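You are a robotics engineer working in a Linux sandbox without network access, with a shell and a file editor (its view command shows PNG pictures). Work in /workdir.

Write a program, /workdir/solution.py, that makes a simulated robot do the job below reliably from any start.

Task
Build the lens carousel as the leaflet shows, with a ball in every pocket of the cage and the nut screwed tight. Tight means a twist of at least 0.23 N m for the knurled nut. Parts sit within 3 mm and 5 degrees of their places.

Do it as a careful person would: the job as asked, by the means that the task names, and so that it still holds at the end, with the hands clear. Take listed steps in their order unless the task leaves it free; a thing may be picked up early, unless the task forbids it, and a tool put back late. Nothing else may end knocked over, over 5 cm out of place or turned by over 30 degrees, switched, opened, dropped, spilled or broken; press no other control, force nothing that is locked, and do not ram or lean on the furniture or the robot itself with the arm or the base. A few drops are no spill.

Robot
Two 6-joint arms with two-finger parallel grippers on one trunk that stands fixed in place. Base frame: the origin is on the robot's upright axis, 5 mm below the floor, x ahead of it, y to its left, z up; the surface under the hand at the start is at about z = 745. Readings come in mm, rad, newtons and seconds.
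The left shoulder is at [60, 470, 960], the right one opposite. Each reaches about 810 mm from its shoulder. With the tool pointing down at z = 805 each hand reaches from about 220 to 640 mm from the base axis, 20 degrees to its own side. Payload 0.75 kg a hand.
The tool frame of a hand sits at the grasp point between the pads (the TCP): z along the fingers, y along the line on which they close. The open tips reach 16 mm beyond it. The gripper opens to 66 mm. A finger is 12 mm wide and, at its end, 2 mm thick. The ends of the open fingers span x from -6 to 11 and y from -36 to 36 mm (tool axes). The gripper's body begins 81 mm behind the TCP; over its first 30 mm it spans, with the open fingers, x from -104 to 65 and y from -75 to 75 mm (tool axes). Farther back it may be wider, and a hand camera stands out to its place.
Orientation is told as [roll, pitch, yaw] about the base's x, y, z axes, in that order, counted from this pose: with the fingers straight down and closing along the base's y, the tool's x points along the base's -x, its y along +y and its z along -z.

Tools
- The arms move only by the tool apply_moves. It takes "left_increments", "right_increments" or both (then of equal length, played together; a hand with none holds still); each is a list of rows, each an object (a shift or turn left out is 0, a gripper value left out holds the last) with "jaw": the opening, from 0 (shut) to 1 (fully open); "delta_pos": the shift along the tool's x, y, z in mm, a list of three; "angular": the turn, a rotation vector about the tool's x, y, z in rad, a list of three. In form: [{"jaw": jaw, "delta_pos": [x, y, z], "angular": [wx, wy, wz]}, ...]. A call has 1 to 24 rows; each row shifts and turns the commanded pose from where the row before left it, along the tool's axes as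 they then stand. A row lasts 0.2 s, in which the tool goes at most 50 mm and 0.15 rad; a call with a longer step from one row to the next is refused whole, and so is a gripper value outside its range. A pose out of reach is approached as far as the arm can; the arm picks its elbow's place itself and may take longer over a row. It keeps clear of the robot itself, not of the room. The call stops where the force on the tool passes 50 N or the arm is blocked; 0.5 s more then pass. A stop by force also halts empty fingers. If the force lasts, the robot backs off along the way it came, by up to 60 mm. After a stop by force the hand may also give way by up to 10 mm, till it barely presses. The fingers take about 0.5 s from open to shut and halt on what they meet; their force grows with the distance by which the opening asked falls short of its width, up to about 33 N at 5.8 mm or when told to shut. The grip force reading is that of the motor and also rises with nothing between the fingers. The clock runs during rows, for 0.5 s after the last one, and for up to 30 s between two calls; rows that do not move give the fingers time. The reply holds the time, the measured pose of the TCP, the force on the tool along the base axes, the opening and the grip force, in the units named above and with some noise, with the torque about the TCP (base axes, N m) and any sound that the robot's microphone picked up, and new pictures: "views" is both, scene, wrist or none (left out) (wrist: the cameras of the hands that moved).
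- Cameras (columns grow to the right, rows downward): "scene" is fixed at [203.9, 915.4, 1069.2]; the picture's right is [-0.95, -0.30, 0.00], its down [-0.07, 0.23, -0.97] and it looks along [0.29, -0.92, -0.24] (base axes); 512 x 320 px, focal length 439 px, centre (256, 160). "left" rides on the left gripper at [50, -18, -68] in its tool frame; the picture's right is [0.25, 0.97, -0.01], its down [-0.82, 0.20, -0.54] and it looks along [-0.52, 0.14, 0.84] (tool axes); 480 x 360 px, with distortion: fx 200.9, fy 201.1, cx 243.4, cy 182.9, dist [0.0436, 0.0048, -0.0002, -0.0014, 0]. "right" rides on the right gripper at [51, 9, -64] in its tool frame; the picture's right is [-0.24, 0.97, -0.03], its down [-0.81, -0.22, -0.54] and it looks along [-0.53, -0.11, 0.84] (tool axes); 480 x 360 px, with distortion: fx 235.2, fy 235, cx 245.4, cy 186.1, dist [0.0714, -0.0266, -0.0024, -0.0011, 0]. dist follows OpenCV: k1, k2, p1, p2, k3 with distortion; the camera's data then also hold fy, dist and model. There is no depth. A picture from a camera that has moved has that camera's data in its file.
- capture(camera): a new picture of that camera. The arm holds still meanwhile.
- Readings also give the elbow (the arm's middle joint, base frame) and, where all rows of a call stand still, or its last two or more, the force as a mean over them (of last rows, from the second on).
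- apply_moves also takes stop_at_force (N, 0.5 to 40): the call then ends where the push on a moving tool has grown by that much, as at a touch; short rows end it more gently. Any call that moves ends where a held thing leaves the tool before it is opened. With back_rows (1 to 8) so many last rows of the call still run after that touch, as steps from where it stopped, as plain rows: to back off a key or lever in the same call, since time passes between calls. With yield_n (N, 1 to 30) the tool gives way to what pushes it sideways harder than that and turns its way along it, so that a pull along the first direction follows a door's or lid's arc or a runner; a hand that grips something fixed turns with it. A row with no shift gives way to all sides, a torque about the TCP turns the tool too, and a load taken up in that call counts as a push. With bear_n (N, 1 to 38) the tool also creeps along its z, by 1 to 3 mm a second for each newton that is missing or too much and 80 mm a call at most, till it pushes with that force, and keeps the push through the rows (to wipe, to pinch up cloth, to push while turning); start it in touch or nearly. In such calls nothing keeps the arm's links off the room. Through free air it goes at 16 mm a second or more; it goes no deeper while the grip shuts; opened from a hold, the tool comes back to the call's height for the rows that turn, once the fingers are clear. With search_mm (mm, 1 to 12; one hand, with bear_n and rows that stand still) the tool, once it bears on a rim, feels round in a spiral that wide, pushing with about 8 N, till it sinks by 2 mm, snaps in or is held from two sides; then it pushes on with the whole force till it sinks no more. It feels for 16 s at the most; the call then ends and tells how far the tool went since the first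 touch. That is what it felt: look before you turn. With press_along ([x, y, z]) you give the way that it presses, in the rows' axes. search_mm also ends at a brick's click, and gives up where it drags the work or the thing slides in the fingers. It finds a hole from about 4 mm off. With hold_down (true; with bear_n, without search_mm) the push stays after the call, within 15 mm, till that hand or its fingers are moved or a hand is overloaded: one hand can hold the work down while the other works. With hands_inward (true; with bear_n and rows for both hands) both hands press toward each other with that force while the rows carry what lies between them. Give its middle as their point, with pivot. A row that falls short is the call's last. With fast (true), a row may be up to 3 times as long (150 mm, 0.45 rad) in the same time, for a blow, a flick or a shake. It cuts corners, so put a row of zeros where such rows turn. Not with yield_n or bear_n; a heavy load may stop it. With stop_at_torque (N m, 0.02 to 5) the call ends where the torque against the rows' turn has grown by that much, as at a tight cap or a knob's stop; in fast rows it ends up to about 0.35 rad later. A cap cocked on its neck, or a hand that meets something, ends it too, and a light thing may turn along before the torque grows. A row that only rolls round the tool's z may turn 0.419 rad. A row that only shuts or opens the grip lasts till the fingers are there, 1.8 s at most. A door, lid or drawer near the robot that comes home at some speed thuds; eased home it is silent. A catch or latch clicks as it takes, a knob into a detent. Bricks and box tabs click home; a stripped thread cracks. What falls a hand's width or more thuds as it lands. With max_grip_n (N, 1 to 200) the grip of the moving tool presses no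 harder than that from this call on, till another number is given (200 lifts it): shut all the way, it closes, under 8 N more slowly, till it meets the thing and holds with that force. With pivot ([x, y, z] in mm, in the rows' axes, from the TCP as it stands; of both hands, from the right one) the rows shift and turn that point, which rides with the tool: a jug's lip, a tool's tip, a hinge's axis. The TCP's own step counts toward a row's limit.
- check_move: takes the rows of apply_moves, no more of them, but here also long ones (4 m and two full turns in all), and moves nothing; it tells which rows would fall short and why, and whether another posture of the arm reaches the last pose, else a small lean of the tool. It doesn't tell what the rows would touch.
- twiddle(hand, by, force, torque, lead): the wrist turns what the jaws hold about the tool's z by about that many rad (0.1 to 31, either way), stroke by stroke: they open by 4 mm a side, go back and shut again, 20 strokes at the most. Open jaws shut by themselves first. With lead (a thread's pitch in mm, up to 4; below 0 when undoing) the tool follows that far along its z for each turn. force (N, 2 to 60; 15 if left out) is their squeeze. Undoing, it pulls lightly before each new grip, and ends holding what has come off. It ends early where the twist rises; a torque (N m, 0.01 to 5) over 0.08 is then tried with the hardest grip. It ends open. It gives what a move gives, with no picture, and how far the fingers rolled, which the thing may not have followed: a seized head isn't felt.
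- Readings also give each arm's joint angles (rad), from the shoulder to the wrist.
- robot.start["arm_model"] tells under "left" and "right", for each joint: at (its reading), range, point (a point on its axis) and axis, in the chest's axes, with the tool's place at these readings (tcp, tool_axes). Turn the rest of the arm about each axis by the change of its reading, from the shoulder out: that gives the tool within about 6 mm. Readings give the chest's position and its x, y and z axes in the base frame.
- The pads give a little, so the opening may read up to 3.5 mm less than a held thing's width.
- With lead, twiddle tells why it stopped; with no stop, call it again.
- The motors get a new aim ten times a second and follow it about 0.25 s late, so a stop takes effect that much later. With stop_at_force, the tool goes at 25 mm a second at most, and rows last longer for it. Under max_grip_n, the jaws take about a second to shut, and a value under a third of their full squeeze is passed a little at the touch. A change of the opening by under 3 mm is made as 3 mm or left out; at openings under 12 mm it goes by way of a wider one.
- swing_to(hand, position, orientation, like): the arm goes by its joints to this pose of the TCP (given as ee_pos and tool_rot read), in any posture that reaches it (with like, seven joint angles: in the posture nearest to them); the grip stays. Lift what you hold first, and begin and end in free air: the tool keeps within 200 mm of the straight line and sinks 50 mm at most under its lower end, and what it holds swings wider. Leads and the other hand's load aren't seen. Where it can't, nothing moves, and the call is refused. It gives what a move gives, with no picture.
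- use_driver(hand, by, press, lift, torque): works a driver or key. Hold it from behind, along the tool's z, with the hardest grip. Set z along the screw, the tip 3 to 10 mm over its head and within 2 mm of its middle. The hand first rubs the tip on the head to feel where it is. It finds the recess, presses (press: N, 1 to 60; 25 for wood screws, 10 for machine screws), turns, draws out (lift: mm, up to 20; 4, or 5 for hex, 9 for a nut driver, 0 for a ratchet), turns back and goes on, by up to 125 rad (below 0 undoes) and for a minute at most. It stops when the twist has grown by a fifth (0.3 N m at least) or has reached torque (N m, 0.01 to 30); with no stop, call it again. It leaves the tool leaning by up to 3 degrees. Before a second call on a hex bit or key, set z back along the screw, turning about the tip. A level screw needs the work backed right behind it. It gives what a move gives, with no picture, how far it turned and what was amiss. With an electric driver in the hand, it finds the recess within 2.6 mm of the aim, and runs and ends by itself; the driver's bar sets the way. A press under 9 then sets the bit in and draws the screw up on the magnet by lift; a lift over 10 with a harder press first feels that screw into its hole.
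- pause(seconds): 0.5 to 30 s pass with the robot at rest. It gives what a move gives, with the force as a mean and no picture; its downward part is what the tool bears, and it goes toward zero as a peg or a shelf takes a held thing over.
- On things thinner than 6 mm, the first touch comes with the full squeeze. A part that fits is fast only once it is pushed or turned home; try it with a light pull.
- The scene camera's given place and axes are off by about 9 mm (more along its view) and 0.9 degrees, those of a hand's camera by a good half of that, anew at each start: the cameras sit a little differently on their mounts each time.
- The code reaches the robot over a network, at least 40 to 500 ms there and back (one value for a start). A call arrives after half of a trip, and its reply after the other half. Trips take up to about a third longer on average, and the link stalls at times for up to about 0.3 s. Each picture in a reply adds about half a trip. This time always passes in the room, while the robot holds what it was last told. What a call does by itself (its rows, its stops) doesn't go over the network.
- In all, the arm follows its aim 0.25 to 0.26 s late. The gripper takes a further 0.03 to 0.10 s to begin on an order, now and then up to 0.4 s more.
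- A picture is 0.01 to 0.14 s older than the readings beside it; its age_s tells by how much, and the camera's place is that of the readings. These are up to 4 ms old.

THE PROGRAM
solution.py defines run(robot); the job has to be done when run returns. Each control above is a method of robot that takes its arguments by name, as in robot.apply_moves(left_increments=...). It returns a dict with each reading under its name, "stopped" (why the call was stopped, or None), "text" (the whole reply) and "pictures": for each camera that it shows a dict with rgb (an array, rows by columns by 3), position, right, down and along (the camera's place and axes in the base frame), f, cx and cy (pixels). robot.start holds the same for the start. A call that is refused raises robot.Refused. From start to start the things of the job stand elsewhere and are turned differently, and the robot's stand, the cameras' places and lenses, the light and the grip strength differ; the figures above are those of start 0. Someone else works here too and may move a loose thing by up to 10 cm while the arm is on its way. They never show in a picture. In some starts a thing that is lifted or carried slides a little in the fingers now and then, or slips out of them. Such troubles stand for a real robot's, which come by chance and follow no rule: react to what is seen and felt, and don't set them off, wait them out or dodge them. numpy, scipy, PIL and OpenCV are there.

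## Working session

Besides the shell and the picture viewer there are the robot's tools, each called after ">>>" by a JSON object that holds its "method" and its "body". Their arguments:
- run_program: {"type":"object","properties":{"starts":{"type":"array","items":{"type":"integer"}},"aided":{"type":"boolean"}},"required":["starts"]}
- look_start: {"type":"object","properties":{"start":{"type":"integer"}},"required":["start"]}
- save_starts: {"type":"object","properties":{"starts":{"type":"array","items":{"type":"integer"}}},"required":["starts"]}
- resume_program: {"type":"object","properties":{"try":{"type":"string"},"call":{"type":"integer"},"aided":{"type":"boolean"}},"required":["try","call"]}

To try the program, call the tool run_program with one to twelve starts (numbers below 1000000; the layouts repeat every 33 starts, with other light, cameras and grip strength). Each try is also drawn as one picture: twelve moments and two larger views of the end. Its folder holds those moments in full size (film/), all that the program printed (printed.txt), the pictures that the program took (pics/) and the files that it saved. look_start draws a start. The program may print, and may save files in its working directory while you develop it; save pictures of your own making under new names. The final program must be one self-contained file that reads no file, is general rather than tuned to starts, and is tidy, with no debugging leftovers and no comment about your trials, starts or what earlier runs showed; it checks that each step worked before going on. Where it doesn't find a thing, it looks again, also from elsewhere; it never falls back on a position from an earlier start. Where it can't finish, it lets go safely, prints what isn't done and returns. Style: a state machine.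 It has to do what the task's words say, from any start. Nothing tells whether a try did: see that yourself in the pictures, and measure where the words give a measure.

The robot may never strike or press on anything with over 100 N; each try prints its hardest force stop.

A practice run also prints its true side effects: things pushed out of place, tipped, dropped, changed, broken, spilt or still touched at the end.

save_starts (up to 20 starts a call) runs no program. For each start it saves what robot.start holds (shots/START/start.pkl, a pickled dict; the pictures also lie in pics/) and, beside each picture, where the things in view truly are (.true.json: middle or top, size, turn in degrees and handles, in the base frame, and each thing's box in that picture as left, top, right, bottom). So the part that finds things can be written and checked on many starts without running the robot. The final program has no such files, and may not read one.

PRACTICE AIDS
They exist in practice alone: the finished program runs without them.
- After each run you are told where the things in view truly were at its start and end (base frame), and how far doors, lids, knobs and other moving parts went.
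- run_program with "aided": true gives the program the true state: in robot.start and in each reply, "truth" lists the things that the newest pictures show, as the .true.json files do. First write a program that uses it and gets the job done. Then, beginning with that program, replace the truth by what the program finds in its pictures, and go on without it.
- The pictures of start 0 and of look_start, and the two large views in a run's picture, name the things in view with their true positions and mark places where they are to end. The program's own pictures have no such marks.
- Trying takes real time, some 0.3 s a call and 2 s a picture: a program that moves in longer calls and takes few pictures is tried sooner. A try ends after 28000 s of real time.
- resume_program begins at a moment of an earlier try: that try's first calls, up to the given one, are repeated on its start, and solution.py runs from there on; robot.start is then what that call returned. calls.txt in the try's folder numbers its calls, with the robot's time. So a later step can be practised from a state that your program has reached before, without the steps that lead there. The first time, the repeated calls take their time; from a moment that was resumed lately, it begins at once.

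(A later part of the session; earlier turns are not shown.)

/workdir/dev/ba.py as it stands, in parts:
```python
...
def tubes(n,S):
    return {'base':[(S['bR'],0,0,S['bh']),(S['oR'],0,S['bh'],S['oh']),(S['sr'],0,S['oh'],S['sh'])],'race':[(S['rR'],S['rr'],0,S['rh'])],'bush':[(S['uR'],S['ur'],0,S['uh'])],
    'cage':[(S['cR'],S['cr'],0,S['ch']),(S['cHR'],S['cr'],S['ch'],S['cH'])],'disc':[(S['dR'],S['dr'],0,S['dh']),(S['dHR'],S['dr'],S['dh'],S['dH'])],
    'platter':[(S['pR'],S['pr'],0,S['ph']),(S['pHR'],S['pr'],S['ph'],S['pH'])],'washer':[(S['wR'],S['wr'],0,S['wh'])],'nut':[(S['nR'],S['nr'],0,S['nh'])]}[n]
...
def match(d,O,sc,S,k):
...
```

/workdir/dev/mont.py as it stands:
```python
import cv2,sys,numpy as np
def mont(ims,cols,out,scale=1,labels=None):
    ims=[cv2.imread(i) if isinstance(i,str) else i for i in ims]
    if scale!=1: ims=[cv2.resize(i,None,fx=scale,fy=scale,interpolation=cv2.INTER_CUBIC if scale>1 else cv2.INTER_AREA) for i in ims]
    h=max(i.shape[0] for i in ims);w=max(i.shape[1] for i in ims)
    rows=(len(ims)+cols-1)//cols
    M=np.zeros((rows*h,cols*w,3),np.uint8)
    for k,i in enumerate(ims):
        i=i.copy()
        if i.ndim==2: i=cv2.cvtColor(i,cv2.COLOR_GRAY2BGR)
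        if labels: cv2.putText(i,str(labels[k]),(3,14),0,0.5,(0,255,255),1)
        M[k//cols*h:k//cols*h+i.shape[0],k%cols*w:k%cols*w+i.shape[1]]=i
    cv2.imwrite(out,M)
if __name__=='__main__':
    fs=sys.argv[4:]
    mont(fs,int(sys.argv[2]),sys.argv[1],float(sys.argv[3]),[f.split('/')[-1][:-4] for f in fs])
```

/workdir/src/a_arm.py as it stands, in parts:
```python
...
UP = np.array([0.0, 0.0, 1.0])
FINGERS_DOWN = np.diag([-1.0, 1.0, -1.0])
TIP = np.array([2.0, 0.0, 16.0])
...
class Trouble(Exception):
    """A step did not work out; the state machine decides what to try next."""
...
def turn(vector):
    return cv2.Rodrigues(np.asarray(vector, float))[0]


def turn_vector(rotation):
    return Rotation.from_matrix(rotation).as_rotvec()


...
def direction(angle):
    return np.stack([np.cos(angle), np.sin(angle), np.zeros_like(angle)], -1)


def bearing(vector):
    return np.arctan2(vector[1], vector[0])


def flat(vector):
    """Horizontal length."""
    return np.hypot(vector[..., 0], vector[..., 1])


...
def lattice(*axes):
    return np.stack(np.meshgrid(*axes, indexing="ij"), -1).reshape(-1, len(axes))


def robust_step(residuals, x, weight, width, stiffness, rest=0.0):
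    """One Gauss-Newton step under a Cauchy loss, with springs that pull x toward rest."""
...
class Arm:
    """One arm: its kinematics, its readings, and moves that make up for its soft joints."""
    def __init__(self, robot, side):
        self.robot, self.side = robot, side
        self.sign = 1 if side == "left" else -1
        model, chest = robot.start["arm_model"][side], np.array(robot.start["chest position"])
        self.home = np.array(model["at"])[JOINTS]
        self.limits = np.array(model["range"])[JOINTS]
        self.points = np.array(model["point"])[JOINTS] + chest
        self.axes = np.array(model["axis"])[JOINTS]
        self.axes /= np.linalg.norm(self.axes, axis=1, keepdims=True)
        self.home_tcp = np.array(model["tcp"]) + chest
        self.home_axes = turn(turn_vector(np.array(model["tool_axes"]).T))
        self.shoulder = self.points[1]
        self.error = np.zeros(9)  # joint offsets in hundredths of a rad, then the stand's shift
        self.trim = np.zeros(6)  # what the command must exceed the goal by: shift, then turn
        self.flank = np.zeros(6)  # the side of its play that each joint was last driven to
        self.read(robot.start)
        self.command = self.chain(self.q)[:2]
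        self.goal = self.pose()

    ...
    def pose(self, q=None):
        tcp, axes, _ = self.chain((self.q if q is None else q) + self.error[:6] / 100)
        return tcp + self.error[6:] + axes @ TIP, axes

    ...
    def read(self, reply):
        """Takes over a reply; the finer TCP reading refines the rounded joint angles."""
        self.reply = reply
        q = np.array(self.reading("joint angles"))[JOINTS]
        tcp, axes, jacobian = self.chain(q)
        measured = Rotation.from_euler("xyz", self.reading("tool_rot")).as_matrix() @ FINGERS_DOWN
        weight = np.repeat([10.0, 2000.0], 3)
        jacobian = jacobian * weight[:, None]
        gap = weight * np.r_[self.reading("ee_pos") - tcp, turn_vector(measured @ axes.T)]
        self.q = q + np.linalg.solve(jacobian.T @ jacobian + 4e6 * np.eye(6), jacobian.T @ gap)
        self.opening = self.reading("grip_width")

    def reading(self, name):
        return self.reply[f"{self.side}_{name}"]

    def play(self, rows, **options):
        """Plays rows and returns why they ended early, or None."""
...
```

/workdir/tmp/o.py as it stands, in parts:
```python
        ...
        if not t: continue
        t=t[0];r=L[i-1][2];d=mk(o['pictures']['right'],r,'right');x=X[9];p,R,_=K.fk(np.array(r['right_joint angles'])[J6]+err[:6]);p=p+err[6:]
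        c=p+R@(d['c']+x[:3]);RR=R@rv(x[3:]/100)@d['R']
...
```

View /workdir/tmp/m.png

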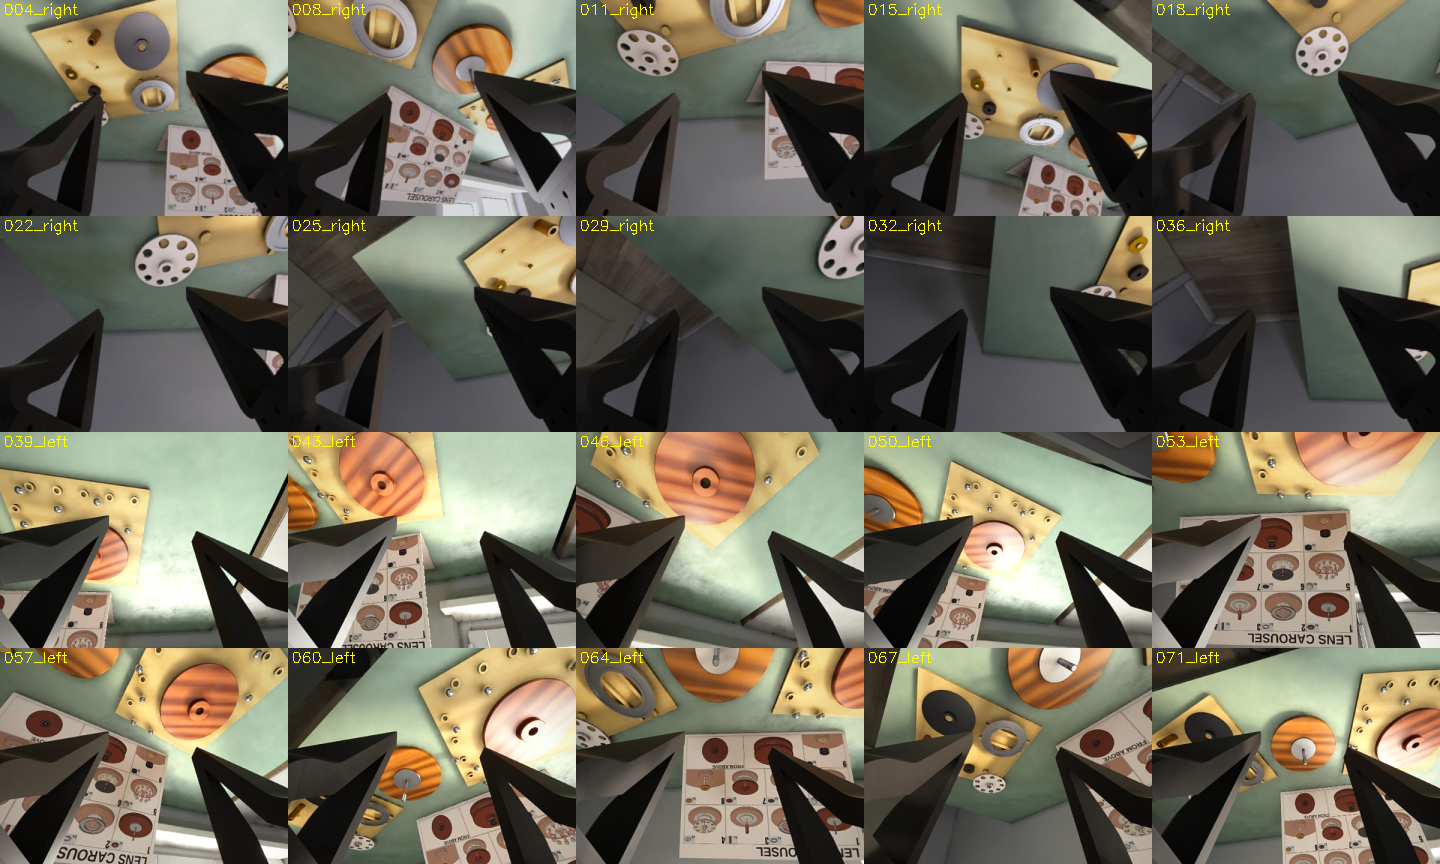

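```bash
cd /workdir && cat > src/b_cam.py <<'E'
# ---------------------------------------------------------------- cameras

# Corners of a finger in the tool frame, with y counted outward from its pad.
FINGER = np.array([(7.63, 2.16, 16), (7.63, 0, 16), (-2.05, 0, 16), (14.9, 17.8, -20), (-15.1, 3.57, -20),
                   (-2, 2, 16), (15, 3.5, -20), (-15, 18, -20), (-29, 7, -58), (24, 32, -45), (24, 6, -45)])
# Stretches of its silhouette: two corners, and the shares of the way between them that are used.
FINGER_EDGES = [(3, 0, np.linspace(0, 0.92, 20)), (1, 2, np.linspace(0.2, 0.8, 8)),
                (2, 4, np.linspace(0.05, 1, 20))]
# Log red, green and blue to brightness, redness and yellowness.
TONES = np.array([[1 / 3, 1 / 3, 1 / 3], [1.2, -1.2, 0], [0.6, 0.6, -1.2]], np.float32)


def sample(image, pixels):
    """Interpolated image values at an array of pixel positions."""
    grid = pixels.reshape(-1, pixels.shape[-2], 2).astype(np.float32)
    values = cv2.remap(image, grid, None, cv2.INTER_LINEAR, borderMode=cv2.BORDER_REPLICATE)
    return values.reshape(pixels.shape[:-1] + image.shape[2:])


def normals(pixels, ahead):
    """Unit normals of a picture curve, from its points and points a little farther along."""
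    along = ahead - pixels
    along /= np.linalg.norm(along, axis=-1, keepdims=True) + 1e-9
    return np.stack([-along[..., 1], along[..., 0]], -1)


class Camera:
    """A hand's camera: its lens and where it sits in the tool frame."""

    def __init__(self, arm):
        self.arm = arm
        picture = arm.robot.start["pictures"][arm.side]
        self.focus = np.array([picture["f"], picture.get("fy", picture["f"])])
        self.centre = np.array([picture["cx"], picture["cy"]])
        self.distortion = np.array(picture.get("dist", np.zeros(5)), float)
        self.size = picture["rgb"].shape[:2]
        tool = Rotation.from_euler("xyz", arm.reading("tool_rot")).as_matrix() @ FINGERS_DOWN
        self.place = tool.T @ (np.array(picture["position"]) - arm.reading("ee_pos"))
        self.axes = tool.T @ turn(turn_vector(np.array([picture[k] for k in ("right", "down", "along")]).T))

    def pixels(self, points):
        """Where points given in the camera's own frame appear."""
        depth = np.maximum(points[..., 2], 1.0)
        x, y = points[..., 0] / depth, points[..., 1] / depth
        r = np.minimum(x * x + y * y, 2.6)
        k1, k2, p1, p2, k3 = self.distortion
        gain = 1 + r * (k1 + r * (k2 + r * k3))
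        bent = [x * gain + 2 * p1 * x * y + p2 * (r + 2 * x * x), y * gain + p1 * (r + 2 * y * y) + 2 * p2 * x * y]
        return np.stack(bent, -1) * self.focus + self.centre

    def rays(self, pixels):
        lens = np.array([[self.focus[0], 0, self.centre[0]], [0, self.focus[1], self.centre[1]], [0, 0, 1]])
        straight = cv2.undistortPoints(np.array(pixels, float).reshape(-1, 1, 2), lens, self.distortion)
        rays = np.c_[straight[:, 0], np.ones(len(straight))]
        return rays / np.linalg.norm(rays, axis=1, keepdims=True)

    def clear_pixels(self, opening):
        """1 where the picture shows the room, 0 on the fingers and at the border."""
        mask = np.ones(self.size, np.uint8)
        for side in (-1, 1):
            corners = (FINGER + [0, opening / 2, 0]) * [1, side, 1]
            pixels = self.pixels((corners - self.place) @ self.axes)
            cv2.fillConvexPoly(mask, cv2.convexHull(pixels.astype(np.int32)), 0)
        return cv2.erode(mask, np.ones((9, 9)), borderType=cv2.BORDER_CONSTANT, borderValue=0)

    def fit_mount(self, views):
        """Corrects the camera's place from the outline of the open fingers."""
        grey = np.mean([np.exp(view.tones[..., 0]) for view in views], 0)
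        opening = np.mean([view.opening for view in views])
        points, ahead = [], []
        for side in (-1, 1):
            corners = (FINGER + [0, opening / 2, 0]) * [1, side, 1]
            for a, b, shares in FINGER_EDGES:
                points.append(corners[a] + np.outer(shares, corners[b] - corners[a]))
                ahead.append(points[-1] + 0.01 * side * (corners[b] - corners[a]))
        points, ahead = np.vstack(points), np.vstack(ahead)

        def seen(x, what=points):
            return self.pixels((what - self.place - x[:3]) @ turn(x[3:] / 100) @ self.axes)

        tips = points[:, 2] > 4
        normal = normals(seen(np.zeros(6)), seen(np.zeros(6), ahead))
        shifts = lattice(*[np.arange(-15.0, 15.1)] * 3)
        pixels = self.pixels((points[tips] - self.place - shifts[:, None]) @ self.axes)
        rise = np.log(sample(grey, pixels + 2 * normal[tips]) / sample(grey, pixels - 2 * normal[tips]))
        x = np.r_[shifts[np.clip(rise, -0.3, 0.4).sum(1).argmax()], 0, 0, 0]
        for reach in (8, 5, 3, 2, 1.5, 1.5):
            pixels, offsets = seen(x), np.arange(-reach, reach + 0.01, 0.25)
            line = pixels[:, None] + normal[:, None] * offsets[:, None]
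            rise = sample(grey, line + 0.7 * normal[:, None]) - sample(grey, line - 0.7 * normal[:, None])
            crest = np.clip(rise - 0.7 * rise.max(1, keepdims=True), 0, None) + 1e-9
            edges = pixels + normal * (crest @ offsets / crest.sum(1))[:, None]
            inside = ((pixels > 3) & (pixels < np.array(self.size[::-1]) - 4)).all(1)
            weight = np.clip(rise.max(1) / 15, 0, 1) ** 2 * inside
            for _ in range(3):
                x = robust_step(lambda y: ((seen(y) - edges) * normal).sum(1), x, weight, reach / 5,
                                np.repeat([0.05, 2.5], 3))
        log('mount', self.arm.side, x, np.median(abs(((seen(x) - edges) * normal).sum(1))), weight.mean())  #D
        self.place, self.axes = self.place + x[:3], turn(x[3:] / 100) @ self.axes

    def look(self):
        """Lets the hand come to rest and takes a picture."""
        self.arm.play([{}], views="wrist")
        pictures = self.arm.reply.get("pictures") or {}
        if self.arm.side not in pictures:
            pictures = self.arm.robot.capture(camera=self.arm.side)["pictures"]
        return View(self, pictures[self.arm.side])


class View:
    """A hand camera's picture with the joint readings that it was taken at."""

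    def __init__(self, camera, picture):
        self.camera, self.q, self.opening = camera, camera.arm.q, camera.arm.opening
        self.rgb = picture["rgb"]  #D
        self.tones = np.log(cv2.GaussianBlur(picture["rgb"].astype(np.float32), (0, 0), 0.7) + 25) @ TONES.T
        self.update()

    def locate(self):
        tip, axes = self.camera.arm.pose(self.q)
        self.eye, self.axes = tip + axes @ (self.camera.place - TIP), axes @ self.camera.axes

    def update(self):
        self.locate()
        self.clear = self.camera.clear_pixels(self.opening)

    def pixels(self, points):
        return self.camera.pixels((points - self.eye) @ self.axes)

    def features(self):
        """Rays (camera frame) and descriptors of the picture's distinct spots."""
        grey = np.clip((self.tones[..., 0] - 3.3) * 108, 0, 255).astype(np.uint8)
        spots, descriptors = cv2.SIFT_create(500, contrastThreshold=0.015).detectAndCompute(
            grey, cv2.erode(self.clear, np.ones((9, 9))))
        if len(spots) < 2:
            return np.zeros((0, 3)), np.zeros((0, 128))
        return self.camera.rays([s.pt for s in spots]), np.sqrt(descriptors / descriptors.sum(1, keepdims=True))


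def matching_rays(views):
    """Spots that two views share: the two views' indices and the two rays."""
    features = [view.features() for view in views]
    pairs, rays = [], []
    for i, (rays_i, marks_i) in enumerate(features):
        for j, (rays_j, marks_j) in enumerate(features[:i]):
            if not len(rays_i) or not len(rays_j):
                continue
            distance = 1 - marks_i @ marks_j.T
            best, nearest = distance.argmin(1), np.sort(distance, 1)[:, :2]
            good = (nearest[:, 0] < 0.55 * nearest[:, 1]) & (distance.argmin(0)[best] == np.arange(len(best)))
            pairs += [(i, j)] * good.sum()
            rays += list(zip(rays_i[good], rays_j[best[good]]))
    return np.array(pairs), np.array(rays)


def calibrate(arms, views):
    """Finds the arms' joint offsets and shifts at which the rays of shared spots meet."""
    pairs, rays = matching_rays(views)
    if len(pairs) < 60:
        raise Trouble("the pictures have too little in common to calibrate the arms")

    def misses(x):
        for arm, error in zip(arms, x.reshape(len(arms), -1)):
            arm.error = error
        for view in views:
            view.locate()
        eyes = np.array([view.eye for view in views])[pairs]
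        turned = np.einsum("nkij,nkj->nki", np.array([view.axes for view in views])[pairs], rays)
        across = np.cross((eyes[:, 1] - eyes[:, 0])[:, None], turned)
        return (across[:, 0] * turned[:, 1]).sum(1) / np.sqrt((across ** 2).sum((1, 2)) + 1)

    x = np.concatenate([arm.error for arm in arms])
    spread = np.tile([1.5, 1.5, 1.5, 5, 5, 5, 5, 5, 3], len(arms))
    for width in np.geomspace(0.06, 0.002, 24):
        x = robust_step(misses, x, 0.3, width, spread ** -2.0)
    r = abs(misses(x))  #D
    same = np.array([v.camera.arm.sign for v in views])[pairs].sum(1)  #D
    log('calib', x, [(int((same == k).sum()), int((r[same == k] < .005).sum())) for k in (-2, 0, 2)], np.median(r[r < .01]) * 1e3)  #D
    misses(x)
E
cat > dev/off.py <<'E'
# offline harness: exec the sources, rebuild views from a log.pkl
import glob,pickle,types,sys,time
import numpy as np
sys.path.insert(0,'/workdir/dev')
from mont import mont
np.set_printoptions(precision=1,suppress=True,linewidth=220)
QUIET=[False]
def log(*a):
    if not QUIET[0]: print(*[round(float(x),2) if isinstance(x,(float,np.floating)) else x for x in a])
def truth(n): return ''
for _f in sorted(glob.glob('/workdir/src/[a-m]_*.py')): exec(compile(open(_f).read(),_f,'exec'))
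def load(path,upto=None):
    L=pickle.load(open(f'/workdir/runs/{path}/log.pkl','rb'));rb=types.SimpleNamespace(start=L[0][2])
    arms=[Arm(rb,'right'),Arm(rb,'left')];cams={a.side:Camera(a) for a in arms};V=[];T={}
    for i,(n,k,o) in enumerate(L):
        if 'left_ee_pos' in o: last=o
        for h,p in (o.get('pictures') or {}).items():
            if h in cams:
                cams[h].arm.read(last);v=View(cams[h],p);v.call=i;v.truth=o.get('truth') or [];V.append(v)
                if len(V)<=22:
                  for t in v.truth:
                    nm=t['name'].split()[-1];c=np.r_[t['centre'][:2],t['foot_top_z'][0] if nm!='ball' and t['tilt']<2 else t['centre'][2]-t['size'][2]/2,t['tilt'],t['yaw'],t['size'][0]]
                    if all(flat(c-d)>5 for d in T.setdefault(nm,[])): T[nm].append(c)
        if upto and len(V)>=upto: break
    return arms,cams,V,T
def calib(arms,cams,V):
    for c in cams.values(): c.fit_mount([v for v in V if v.camera is c])
    for v in V: v.update()
    calibrate(arms,V)
E
cat > tmp/c.py <<'E'
exec(open('/workdir/dev/off.py').read())
for s in range(33,45):
    t=time.time();arms,cams,V,T=load(f'015_start{s}');calib(arms,cams,V);print(s,round(time.time()-t,1))
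E
python tmp/c.py
```

```text
mount right [-9.3  4.2 16.4  0.6 -0.2  0.4] 0.06 0.91
mount left [ 4.1 -6.8 -7.5 -0.4 -0.3  0.1] 0.06 1.0
calib [ 0.9  0.5  0.5 -2.1 -0.5  7.6  0.1  0.5  0.5  0.9  0.3  0.4 -2.8 -0.3 -3.1 -0.1 -0.5 -0.5] [(438, 217), (699, 323), (1023, 695)] 0.76
33 2.4
mount right [-1.4 -0.8  2.8 -0.8 -0.   0.3] 0.04 0.99
mount left [ 1.1 -0.6 -8.7 -0.7 -0.2 -0.8] 0.06 1.0
calib [ 2.2  0.7  0.3 -6.4  0.2 -0.6 -3.2 -0.1  0.6 -0.5  0.3  0.4  2.8  3.5 -6.3  3.2  0.1 -0.6] [(384, 238), (812, 346), (884, 547)] 0.85
34 2.3
mount right [ 0.2  2.3 -8.5  0.4 -0.3 -0.3] 0.06 1.0
mount left [-1.8  0.6  6.8  0.3  0.9  0.2] 0.06 0.98
calib [-0.2 -0.3  0.5 -0.8  1.5  5.8  3.   0.9  3.1  2.3  0.2 -1.2 -5.5 -2.2  2.9 -3.  -0.9 -3.1] [(762, 400), (930, 426), (926, 581)] 0.86
35 2.2
mount right [ 8.2  1.5 -5.9 -0.1 -0.7  0.5] 0.07 1.0
mount left [-3.1 -0.3 -5.7 -0.4 -0.4 -0.1] 0.05 1.0
calib [ 0.2  0.6 -0.6 -4.7  7.5  3.9 -0.8  0.6 -0.9 -0.5  0.1  0.   4.7  1.6  0.8  0.8 -0.6  0.9] [(726, 435), (957, 527), (702, 441)] 0.77
36 2.4
mount right [ 3.8 -4.8 -0.5  1.2  0.2 -0.2] 0.05 1.0
mount left [ 3.5 -3.1  0.2  0.3 -0.4  0.6] 0.06 1.0
calib [ 1.2 -0.3 -0.1 -5.4 -1.7  2.4 -0.9  1.6 -1.3  0.5  0.3 -0.2 -0.9 -2.9 -0.7  0.9 -1.6  1.3] [(864, 604), (1141, 721), (719, 492)] 0.66
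37 2.3
mount right [-1.8  3.9 -4.5  0.4 -0.5  0.4] 0.06 1.0
mount left [ 5.4 -2.4  3.8 -0.4 -0.2 -0.2] 0.05 1.0
calib [ 0.1  0.9 -0.2  0.1  2.   8.   1.6 -0.1 -0.5  1.5  1.1 -0.2 -4.3  0.9  2.8 -1.6  0.1  0.5] [(390, 237), (743, 393), (1167, 778)] 0.82
38 2.3
mount right [-2.9  0.3  6.7  0.1  0.4 -0.1] 0.04 0.97
mount left [ 1.4 -4.8 -7.3 -0.7  0.3 -1.2] 0.07 0.97
calib [ 0.3 -0.1  0.3 -6.1  0.8 -5.7  0.2 -1.2 -1.1  0.5  0.4 -0.4  4.8 -6.8  0.4 -0.2  1.2  1.1] [(583, 381), (861, 470), (980, 653)] 0.79
39 2.4
mount right [  3.2   0.7 -12.1   0.5  -1.1  -0.5] 0.06 1.0
mount left [-2.8 -3.2 -4.9 -1.  -0.  -0.1] 0.07 0.99
calib [  3.4   0.9  -0.3 -10.6  -2.5  -0.9  -2.5   1.9  -0.6   1.3   0.5   0.2  -4.2   0.   -3.3   2.5  -1.9   0.6] [(531, 261), (797, 401), (1335, 992)] 0.79
40 2.4
mount right [-8.   2.4  6.3 -0.6  0.2  0.3] 0.06 1.0
mount left [-1.6 -5.7 -1.1 -0.6 -0.7 -0.4] 0.07 1.0
calib [-1.1 -1.1  1.3  1.   2.2 -3.7  0.7 -0.4 -0.9 -0.5  0.  -0.7  3.7 -0.4  2.2 -0.7  0.3  0.9] [(545, 345), (893, 562), (988, 662)] 0.8
41 2.3
mount right [ 2.   1.9 -0.7 -0.6  0.3  0.2] 0.05 1.0
mount left [ 0.9  1.4  1.8 -0.4 -0.1 -0.2] 0.1 0.9
calib [ 0.9  1.2 -0.7 -1.4 -1.7 -4.6 -0.3  0.5  3.3  0.7  0.5 -1.1 -3.6  1.8  5.5  0.3 -0.5 -3.3] [(449, 270), (787, 350), (1007, 724)] 0.83
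42 2.3
mount right [ 1.9 -0.2  2.6  0.4  0.  -0.5] 0.06 1.0
mount left [ 3.1 -0.7  1.5  0.6  0.3 -0.8] 0.06 1.0
calib [-0.3  0.6  1.   0.2 -0.1 -6.9  2.2  1.1  0.8  1.6  0.7  0.1 -4.1 -2.  -3.2 -2.2 -1.1 -0.8] [(534, 303), (745, 372), (960, 698)] 0.89
43 2.4
mount right [ 6.4  3.9  3.3 -0.8  0.2 -0.4] 0.06 0.83
mount left [-0.3  2.8 -0.5  0.4  0.6 -0.7] 0.06 0.91
calib [-0.8 -1.1 -0.1  3.1  5.5 -3.5  2.9 -2.1  0.6  1.6 -1.1  0.1 -3.4  1.  -0.1 -2.9  2.1 -0.6] [(411, 257), (515, 115), (1822, 1489)] 1.05
44 2.3
```

```bash
cd /workdir && python - <<'E'
s=open('src/b_cam.py').read()
s=s.replace('''    grid = pixels.reshape(-1, pixels.shape[-2], 2).astype(np.float32)
    values = cv2.remap(image, grid, None, cv2.INTER_LINEAR, borderMode=cv2.BORDER_REPLICATE)
    return values.reshape(pixels.shape[:-1] + image.shape[2:])
''','''    count = pixels.size // 2
    grid = np.zeros((count // 512 + 1, 512, 2), np.float32)
    grid.reshape(-1, 2)[:count] = pixels.reshape(-1, 2)
    values = cv2.remap(image, grid, None, cv2.INTER_LINEAR, borderMode=cv2.BORDER_REPLICATE)
    return values.reshape((-1,) + image.shape[2:])[:count].reshape(pixels.shape[:-1] + image.shape[2:])
''').replace("np.arange(-15.0, 15.1)","np.arange(-20.0, 20.1)")
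open('src/b_cam.py','w').write(s)
E
cat > tmp/c.py <<'E'
exec(open('/workdir/dev/off.py').read())
QUIET[0]=True;ims=[]
for s in (33,35,36,38,41,44):
    arms,cams,V,T=load(f'015_start{s}');calib(arms,cams,V);b=T['base'][0]
    G=lattice(np.arange(-220,200,1.2)+b[0],np.arange(-460,440,1.2)+b[1],[b[2]+19]).reshape(350,-1,3);S=0;W=1e-9
    for v in V:
        u=v.pixels(G);d=v.eye-G;w=sample(v.clear,u)*(d[...,2]/np.linalg.norm(d,axis=-1))**10;S=S+sample(v.rgb,u)*w[...,None];W=W+w
    ims.append((S/W[...,None])[:,:,::-1].astype(np.uint8))
mont(ims,2,'tmp/m.png')
E
python tmp/c.py
```

```text
(no output)
```

View /workdir/tmp/m.png

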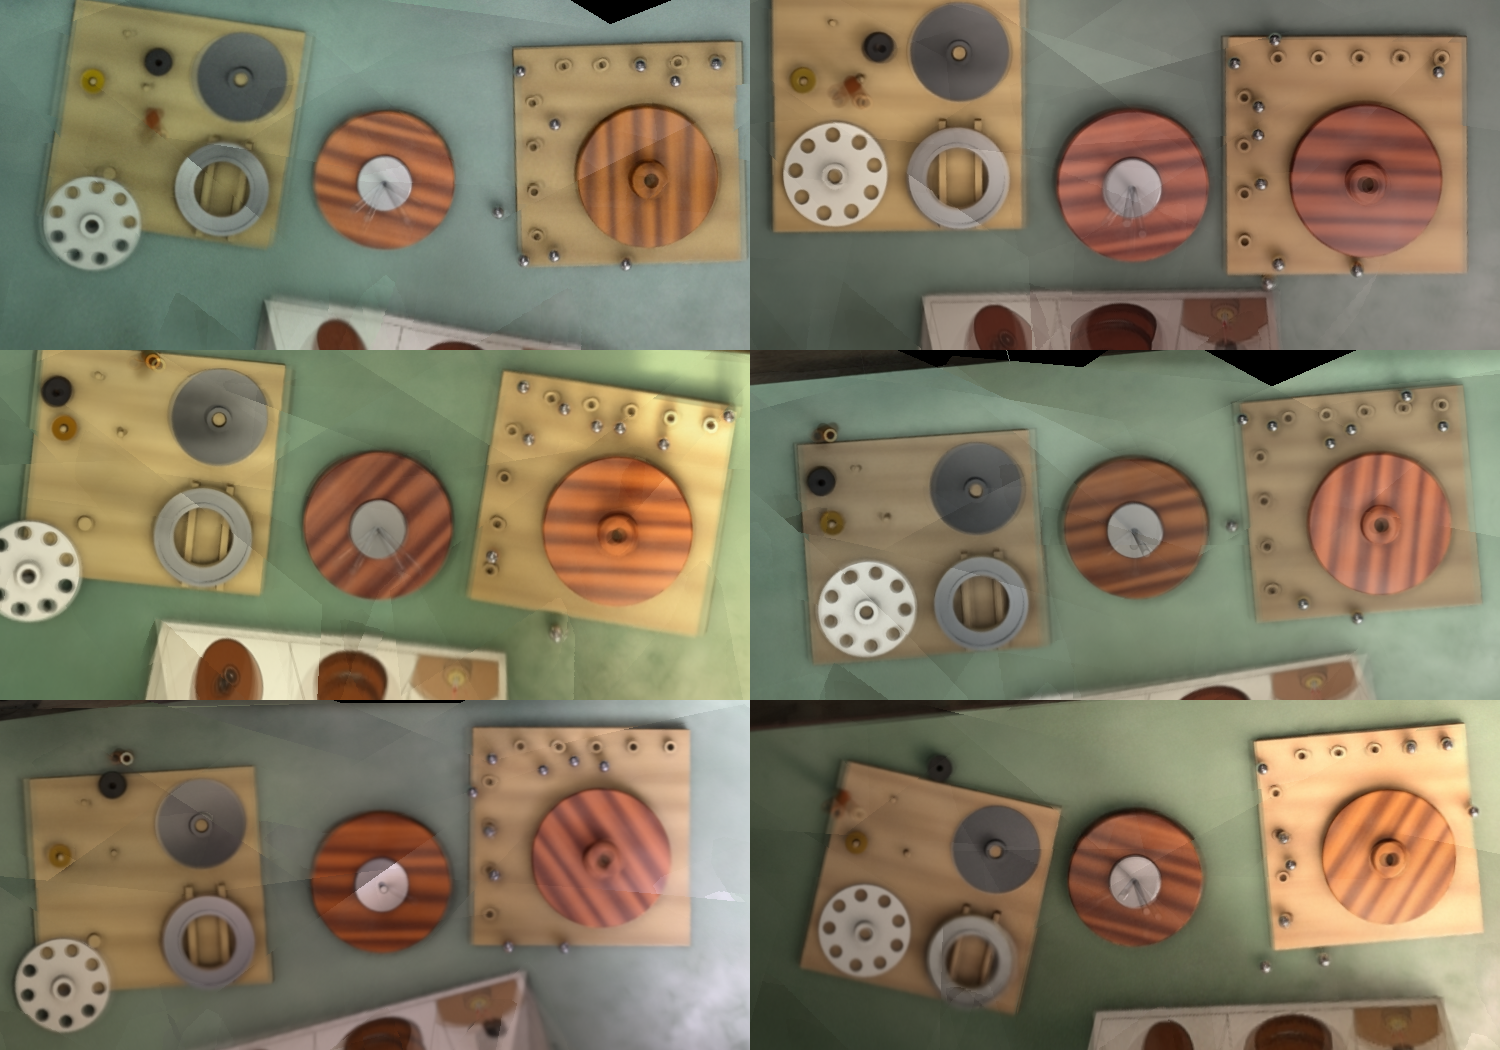

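```bash
cd /workdir
cd runs/010_start4/pics && python - <<'E'
import sys;sys.path.insert(0,'/workdir/dev')
from mont import *
ims=[cv2.imread(f'{n}_left.png')[0:260,60:420] for n in('084','109','133','161','127','145','158','174')]
mont(ims,4,'/workdir/tmp/m.png',1.1)
E
```

```text
(no output)
```

View /workdir/tmp/m.png

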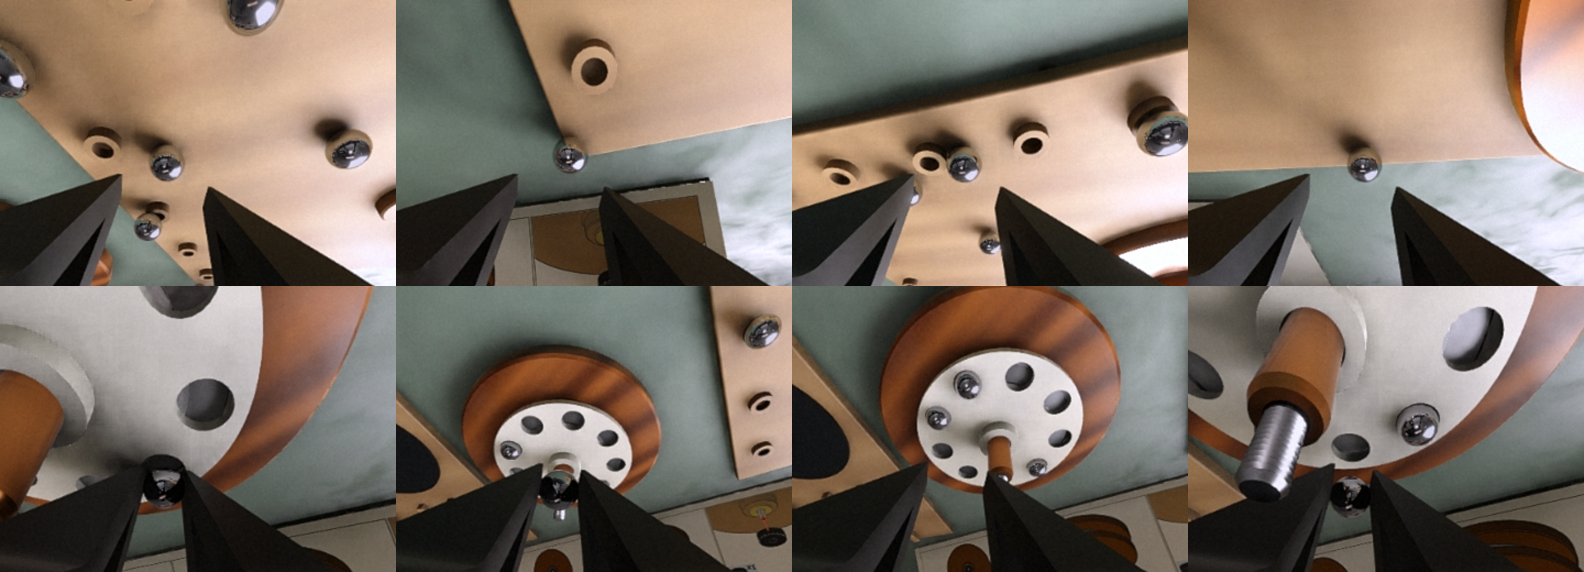

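```bash
cd /workdir && cat > src/c_parts.py <<'E'
# ---------------------------------------------------------------- parts

@dataclass(frozen=True)
class Kind:
    """A round part at nominal size."""
    name: str
    tubes: tuple  # coaxial bodies: outer radius, inner radius, bottom, top
    rims: tuple  # circles that show as edges: radius, height
    colours: tuple = ()  # circles of known colour: radius, height, colour

    @property
    def radius(self):
        return self.tubes[0][0]

    @property
    def height(self):
        return self.tubes[-1][3]


BASE = Kind("base", ((85, 0, 0, 15), (32.5, 0, 15, 22), (4, 0, 22, 83.5)), ((85, 0), (85, 15), (32.5, 15), (32.5, 22), (3.2, 83.5)))
RACE = Kind("race", ((56, 33.5, 0, 6),), ((56, 0), (56, 6), (33.5, 0), (33.5, 6)))
BUSH = Kind("bush", ((8, 4.5, 0, 43.5),), ((8, 0), (8, 42), (4.5, 43.5)))
CAGE = Kind("cage", ((58, 8.5, 0, 4.5), (14, 8.5, 4.5, 13)), ((58, 0), (58, 4.5), (14, 13), (8.5, 13)))
BALL = Kind("ball", ((8, 0, 2, 14),), ((8, 8),))
DISC = Kind("disc", ((56, 8.5, 0, 2), (14, 8.5, 2, 11.5)), ((56, 0), (56, 2), (14, 11.5), (8.5, 11.5)))
PLATTER = Kind("platter", ((85, 8.5, 0, 11.5), (22.5, 8.5, 11.5, 25.5)), ((85, 0), (85, 11.5), (22.5, 25.5), (8.5, 25.5)))
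WASHER = Kind("washer", ((14, 4.8, 0, 3),), ((14, 0), (14, 3), (4.8, 3), (4.8, 0)))
NUT = Kind("nut", ((16, 4, 0, 15.8),), ((16, 0), (16, 15.8), (4, 15.8)))
POCKETS, POCKET_CIRCLE, POCKET_RADIUS = 9, 45.0, 8.7


def circle(radius, height):
    """Points round a horizontal circle, and its tangents."""
    angles = np.linspace(0, 2 * np.pi, int(18 + 0.8 * radius), endpoint=False)
    return radius * direction(angles) + height * UP, direction(angles + np.pi / 2)


@dataclass(eq=False)
class Part:
    """A part somewhere in the room; its foot is the middle of its underside."""
    kind: Kind
    foot: np.ndarray
    size: float
    axes: np.ndarray = field(default_factory=lambda: np.eye(3))
    score: float = 0.0

    @property
    def tilt(self):
        return np.arccos(np.clip(self.axes[2, 2], -1, 1))

    def world(self, points):
        return self.foot + self.size * points @ self.axes.T

    def local(self, points):
        return (points - self.foot) @ self.axes / self.size

    def changed(self, x):
        """Shifted (mm), turned (hundredths of a rad) and grown (percent)."""
        return replace(self, foot=self.foot + x[:3], axes=turn(x[3:6] / 100) @ self.axes,
                       size=self.size * (1 + x[6] / 100))

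    def pockets(self):
        """Middles of the cage's pockets at its upper face, in its own frame."""
        return POCKET_CIRCLE * direction(np.arange(POCKETS) * 2 * np.pi / POCKETS) + CAGE.tubes[0][3] * UP

    def outline(self, eye):
        """Edge points and their tangents as seen from the eye, in the part's own frame."""
        eye = self.local(eye)
        if self.kind is BALL:
            middle = BALL.radius * UP
            across = np.linalg.svd((eye - middle)[None])[2][[1, 2, 0]]
            points, tangents = circle(BALL.radius, 0)
            return points @ across + middle, tangents @ across
        curves = [circle(*rim) for rim in self.kind.rims]
        for radius, _, bottom, top in self.kind.tubes:
            if top - bottom > 20 and flat(eye) > radius:
                heights = np.arange(bottom + 2, top - 2, 2.5)[:, None] * UP
                for angle in bearing(eye) + np.array([-1, 1]) * np.arccos(radius / flat(eye)):
                    curves.append((radius * direction(angle) + heights, np.tile(UP, (len(heights), 1))))
        if self.kind is CAGE:
            points, tangents = circle(POCKET_RADIUS, 0)
            curves += [(points[::2] + middle, tangents[::2]) for middle in self.pockets()]
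        return tuple(np.vstack(column) for column in zip(*curves))

    def hides(self, points, eye):
        """Which of the points this part covers from the eye."""
        points = self.local(points)
        sight = self.local(eye) - points
        nearest = -(points[:, :2] * sight[:, :2]).sum(1) / (flat(sight) ** 2 + 1e-9)
        covered = np.zeros(len(points), bool)
        for outer, inner, bottom, top in self.kind.tubes:
            enter, leave = np.sort(np.clip([(z - points[:, 2]) / (sight[:, 2] + 1e-9)
                                            for z in (bottom + 0.1, top - 0.1)], 0, 1), 0)
            radii = [flat(points + t[:, None] * sight) for t in (enter, leave, np.clip(nearest, enter, leave))]
            covered |= (leave > enter) & (radii[2] < outer - 0.1) & (np.maximum(*radii[:2]) > inner + 0.1)
        return covered

    def visible(self, view, others=()):
        """The outline's points that show in a view: own frame, pixels and picture normals."""
        points, tangents = self.outline(view.eye)
        world = self.world(points)
        pixels = view.pixels(world)
        shown = (sample(view.clear, pixels) > 0) & ((world - view.eye) @ view.axes[:, 2] > 20)
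        for part in (*others, self):
            if shown.any() and (part is not self or self.kind is not BALL):
                shown &= ~part.hides(world, view.eye)
        normal = normals(pixels, view.pixels(self.world(points + 0.1 * tangents)))
        return points[shown], pixels[shown], normal[shown]


def edge_agreement(view, pixels, normal, spacing=1.0):
    """Near 1 where the picture has a clear edge across the normal, about 0 on plain or busy ground."""
    along = normal[..., ::-1] * [1, -1]
    across, lengthwise = (((sample(view.tones, pixels + spacing * d) - sample(view.tones, pixels - spacing * d)) ** 2)
                          .sum(-1) for d in (normal, along))
    return (across - lengthwise) / (across + lengthwise + 0.01)


def nearest_edges(view, pixels, normal, reach):
    """The best edge within reach along each normal, and how far to trust it."""
    offsets = np.arange(-reach, reach + 0.01, 0.25)
    normal, along = normal[:, None], (normal[:, ::-1] * [1, -1])[:, None]
    line = pixels[:, None] + normal * offsets[:, None]
    rise = np.linalg.norm(np.mean([sample(view.tones, line + 0.7 * normal + a * along)
                                   - sample(view.tones, line - 0.7 * normal + a * along) for a in (-1, 0, 1)], 0), axis=2)
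    peaks = np.zeros_like(rise)
    peaks[:, 1:-1] = rise[:, 1:-1] * (rise[:, 1:-1] >= np.maximum(rise[:, :-2], rise[:, 2:]))
    best = (peaks * np.exp(-(offsets / reach) ** 2)).argmax(1)
    index = np.arange(len(pixels))
    return line[index, best], np.clip(peaks[index, best] / 0.12, 0, 1) ** 2


def fit(part, views, others=(), shift=5.0, rise=5.0, tilt=0.0, grow=0.0, reaches=(5, 3, 2, 1.5)):
    """Fits a part to the edges in the views; the arguments tell how far off it may be."""
    spread = np.array([shift, shift, rise, 100 * tilt, 100 * tilt, 10 * (part.kind is CAGE), 100 * grow]) + 1e-3
    x = np.zeros(7)
    for reach in reaches:
        sights = [(view, *part.changed(x).visible(view, others)) for view in views]
        matches = [(view, points, normal, *nearest_edges(view, pixels, normal, reach))
                   for view, points, pixels, normal in sights if len(points) > 5]
        if not matches:
            return replace(part, score=0.0)

        def misses(y):
            trial = part.changed(y)
            return np.concatenate([((view.pixels(trial.world(points)) - edges) * normal).sum(1)
                                   for view, points, normal, edges, _ in matches])

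        trust = 0.2 * np.concatenate([match[-1] for match in matches])
        for _ in range(2):
            x = robust_step(misses, x, trust, reach / 3, spread ** -2.0)
    part = part.changed(x)
    agreement = np.concatenate([edge_agreement(view, *part.visible(view, others)[1:]) for view, *_ in matches])
    part.score = agreement.sum() / (len(agreement) + 5)
    return part
E
cat > tmp/prof.py <<'E'
exec(open('/workdir/dev/off.py').read())
QUIET[0]=True;K={k.name:k for k in(BASE,RACE,BUSH,CAGE,DISC,PLATTER,WASHER,NUT)};A={};D={}
for s in range(33,45):
    arms,cams,V,T=load(f'015_start{s}');calib(arms,cams,V);sc=T['base'][0][5]/170
    b=fit(Part(BASE,T['base'][0][:3],sc),V,reaches=(10,8,5,3,2));off=b.foot-T['base'][0][:3];out=[]
    for n,k in K.items():
        if n not in T or T[n][0][3]>1: continue
        p=fit(Part(k,T[n][0][:3]+off,sc,turn([0,0,np.radians(T[n][0][4])])),V,reaches=(8,5,3,2,1.5));out.append(f'{n[:2]}{p.foot-T[n][0][:3]-off}{p.score:.2f}')
        if p.score<.3: continue
        rr=np.arange(0,k.radius+4,.25);zz=np.arange(-4,min(k.height,46)+5,.25);an=np.linspace(0,6.283,40,endpoint=False)
        P=rr[None,:,None,None]*direction(an)+zz[:,None,None,None]*UP
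        for v in V:
            d=v.eye-p.foot
            if np.linalg.norm(d)>330 or not sample(v.clear,v.pixels(p.foot[None]))[0]: continue
            u=v.pixels(p.world(P));nn=normals(u[len(zz)//2,-1],v.pixels(p.world(P[len(zz)//2,-1]+.1*direction(an+np.pi/2))))
            g=np.linalg.norm(sample(v.tones,u+.5*nn)-sample(v.tones,u-.5*nn),axis=-1);m=sample(v.clear,u)
            A[n]=A.get(n,0)+np.stack([(np.minimum(g,.25)*m).sum(2),m.sum(2)])
    print(s,off,' '.join(out))
pickle.dump(A,open('tmp/prof.pkl','wb'))
ims=[]
for n,a in A.items():
    a=a[0]/a[1];im=cv2.applyColorMap((a/a.max()*255).astype(np.uint8),cv2.COLORMAP_TURBO);im=cv2.resize(im,None,fx=2,fy=2)
    for r,z in K[n].rims: cv2.drawMarker(im,(int(r*8+.5),int((z+4)*8+.5)),(255,255,255),cv2.MARKER_CROSS,8)
    ims.append(im[::-1])
M=np.zeros((900,1500,3),np.uint8)
for im,(y,x) in zip(ims,[(0,0),(700,0),(0,730),(0,850),(190,850),(430,730),(730,520),(700,700)]): h,w=im.shape[:2];M[y:y+h,x:x+w]=im[:900-y]
cv2.imwrite('tmp/m.png',M)
E
time python tmp/prof.py
```

```text
33 [-1.   1.  -1.4] ba[-0.1 -0.1  0. ]0.79 ra[ 0.6 -0.2 -2.2]0.80 bu[ 1.5 -0.3 -0.3]0.74 ca[ 0.3 -0.1 -1.4]0.83 di[ 0.2  0.1 -1.6]0.77 pl[ 0.7 -0.2 -1.3]0.74 wa[ 0.7 -0.8 -1.3]0.83 nu[ 0.4 -0.4 -2.9]0.85
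34 [-6.1 -2.7 -3. ] ba[-0.  -0.1 -0.1]0.80 ra[ 0.1 -0.2 -0.1]0.77 bu[-0.9  0.   4.2]0.73 ca[-0.3  0.1  1.1]0.86 di[-1.3  0.9  1.4]0.78 pl[ 1.4  0.6 -1.3]0.71 wa[-0.2 -0.3  4. ]0.79
35 [ 2.8 -1.4  2.1] ba[-0.  -0.1 -0. ]0.80 ra[-1.6  0.2  0.3]0.80 bu[-1.9  1.   1.5]0.73 ca[-2.2  0.3  0.6]0.89 di[-1.5  1.2 -2.6]0.80 pl[ 2.4  0.2 -3.1]0.72 wa[-3.2  0.5  0.9]0.80 nu[-2.5  0.9 -1.6]0.84
36 [-7.  -6.8 -0.5] ba[-0.1  0.  -0. ]0.76 ra[-2.4  0.9 -1. ]0.78 bu[-3.3  3.4  0.9]0.78 ca[-5.7 -0.6 -1.3]0.86 di[-1.8  2.1 -1.6]0.78 pl[ 4.2  0.5 -2. ]0.77 wa[-5.3  1.7 -1.2]0.75 nu[-5.2  2.9 -1.5]0.86
37 [ 5.2 -2.4  0.5] ba[-0. -0. -0.]0.85 ra[-0.2  0.1 -0.4]0.79 bu[-0.9  0.7  1.3]0.73 ca[-1.4  0.5 -0.3]0.89 di[-0.3  0.2 -0.3]0.74 pl[ 3.7 -0.2 -1.4]0.75 wa[-0.3  1.2 -1.4]0.78 nu[-0.1  0.1 -1.5]0.86
38 [-3.3  1.  -3.5] ba[-0.1  0.  -0. ]0.81 ra[-0.3  0.  -0.1]0.76 bu[0.9 0.3 3.8]0.73 ca[ 0.4 -0.6 -0.1]0.85 di[ 0.3 -0.2  0.9]0.75 pl[-0.1  1.5 -0.2]0.74 wa[ 0.2 -0.4  1.4]0.69 nu[ 0.5 -0.4  0.7]0.85
39 [ 8.9 -9.5 -0.3] ba[ 0.1 -0.1 -0.3]0.79 ra[-3.8 -1.5  0.3]0.77 bu[-6.4  1.3 -0.9]0.65 ca[-7.3 -2.3 -0.7]0.85 di[-3.8  0.7 -1.3]0.74 pl[ 6.   2.2 -1.8]0.68 wa[-4.6 -0.4  0.5]0.69
40 [ 2.4 -0.6 -1.7] ba[-0.1 -0.  -0.1]0.82 ra[-1.2 -0.6 -0.1]0.81 bu[ 1.  -1.   2.4]0.78 ca[-0.4 -1.   0.6]0.82 di[-0.1 -0.4  1.5]0.81 pl[ 0.1 -0.2 -0.1]0.70 wa[ 1.5 -0.4 -1.3]0.73
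41 [ 1.  -2.9  0.2] ba[ 0.   0.1 -0.1]0.80 ra[-1.5 -1.  -0.4]0.77 bu[-3.   0.6  1.4]0.76 ca[-4.  -2.3  1. ]0.84 di[-1.9  0.4  0.6]0.76 pl[1.9 0.4 1.2]0.73 wa[-3.8 -0.1 -2. ]0.64 nu[-2.2  0.1 -1.2]0.76
42 [ 2.   3.2 -1.5] ba[-0.1  0.  -0.1]0.77 ra[ 0.3 -0.2 -1.7]0.73 bu[ 0.7 -1.2  4.3]0.70 ca[-0.  -0.1  0.9]0.85 di[ 1.2 -0.8 -0.8]0.68 pl[-0.4 -0.5 -2.2]0.70 wa[ 0.5 -1.   0.1]0.68 nu[ 0.9 -1.8  1.4]0.82
43 [-0.8 -0.4 -2.8] ba[-0.  -0.  -0.1]0.78 ra[-0.2  1.2 -1.6]0.72 bu[0.3 1.4 1.1]0.80 ca[ 0.1  0.2 -2.3]0.85 di[ 0.3  0.6 -0.5]0.78 pl[ 1.   0.4 -2.4]0.70 wa[ 0.   0.6 -1.1]0.77 nu[ 0.2  0.7 -1.3]0.84
44 [-4.4  1.7  4.9] ba[-0.  -0.1  0. ]0.75 ra[-0.1 -1.5  0.8]0.73 bu[ 0.3 -2.1 -0.3]0.62 ca[-0.2 -2.   1.5]0.80 di[-0.  -1.1  0.1]0.76 pl[ 2.   0.8 -2.3]0.71 wa[-0.8 -1.4 -1.3]0.65 nu[-0.7 -1.6 -1.4]0.71
real	1m3.597s
user	1m2.164s
sys	0m7.023s
```

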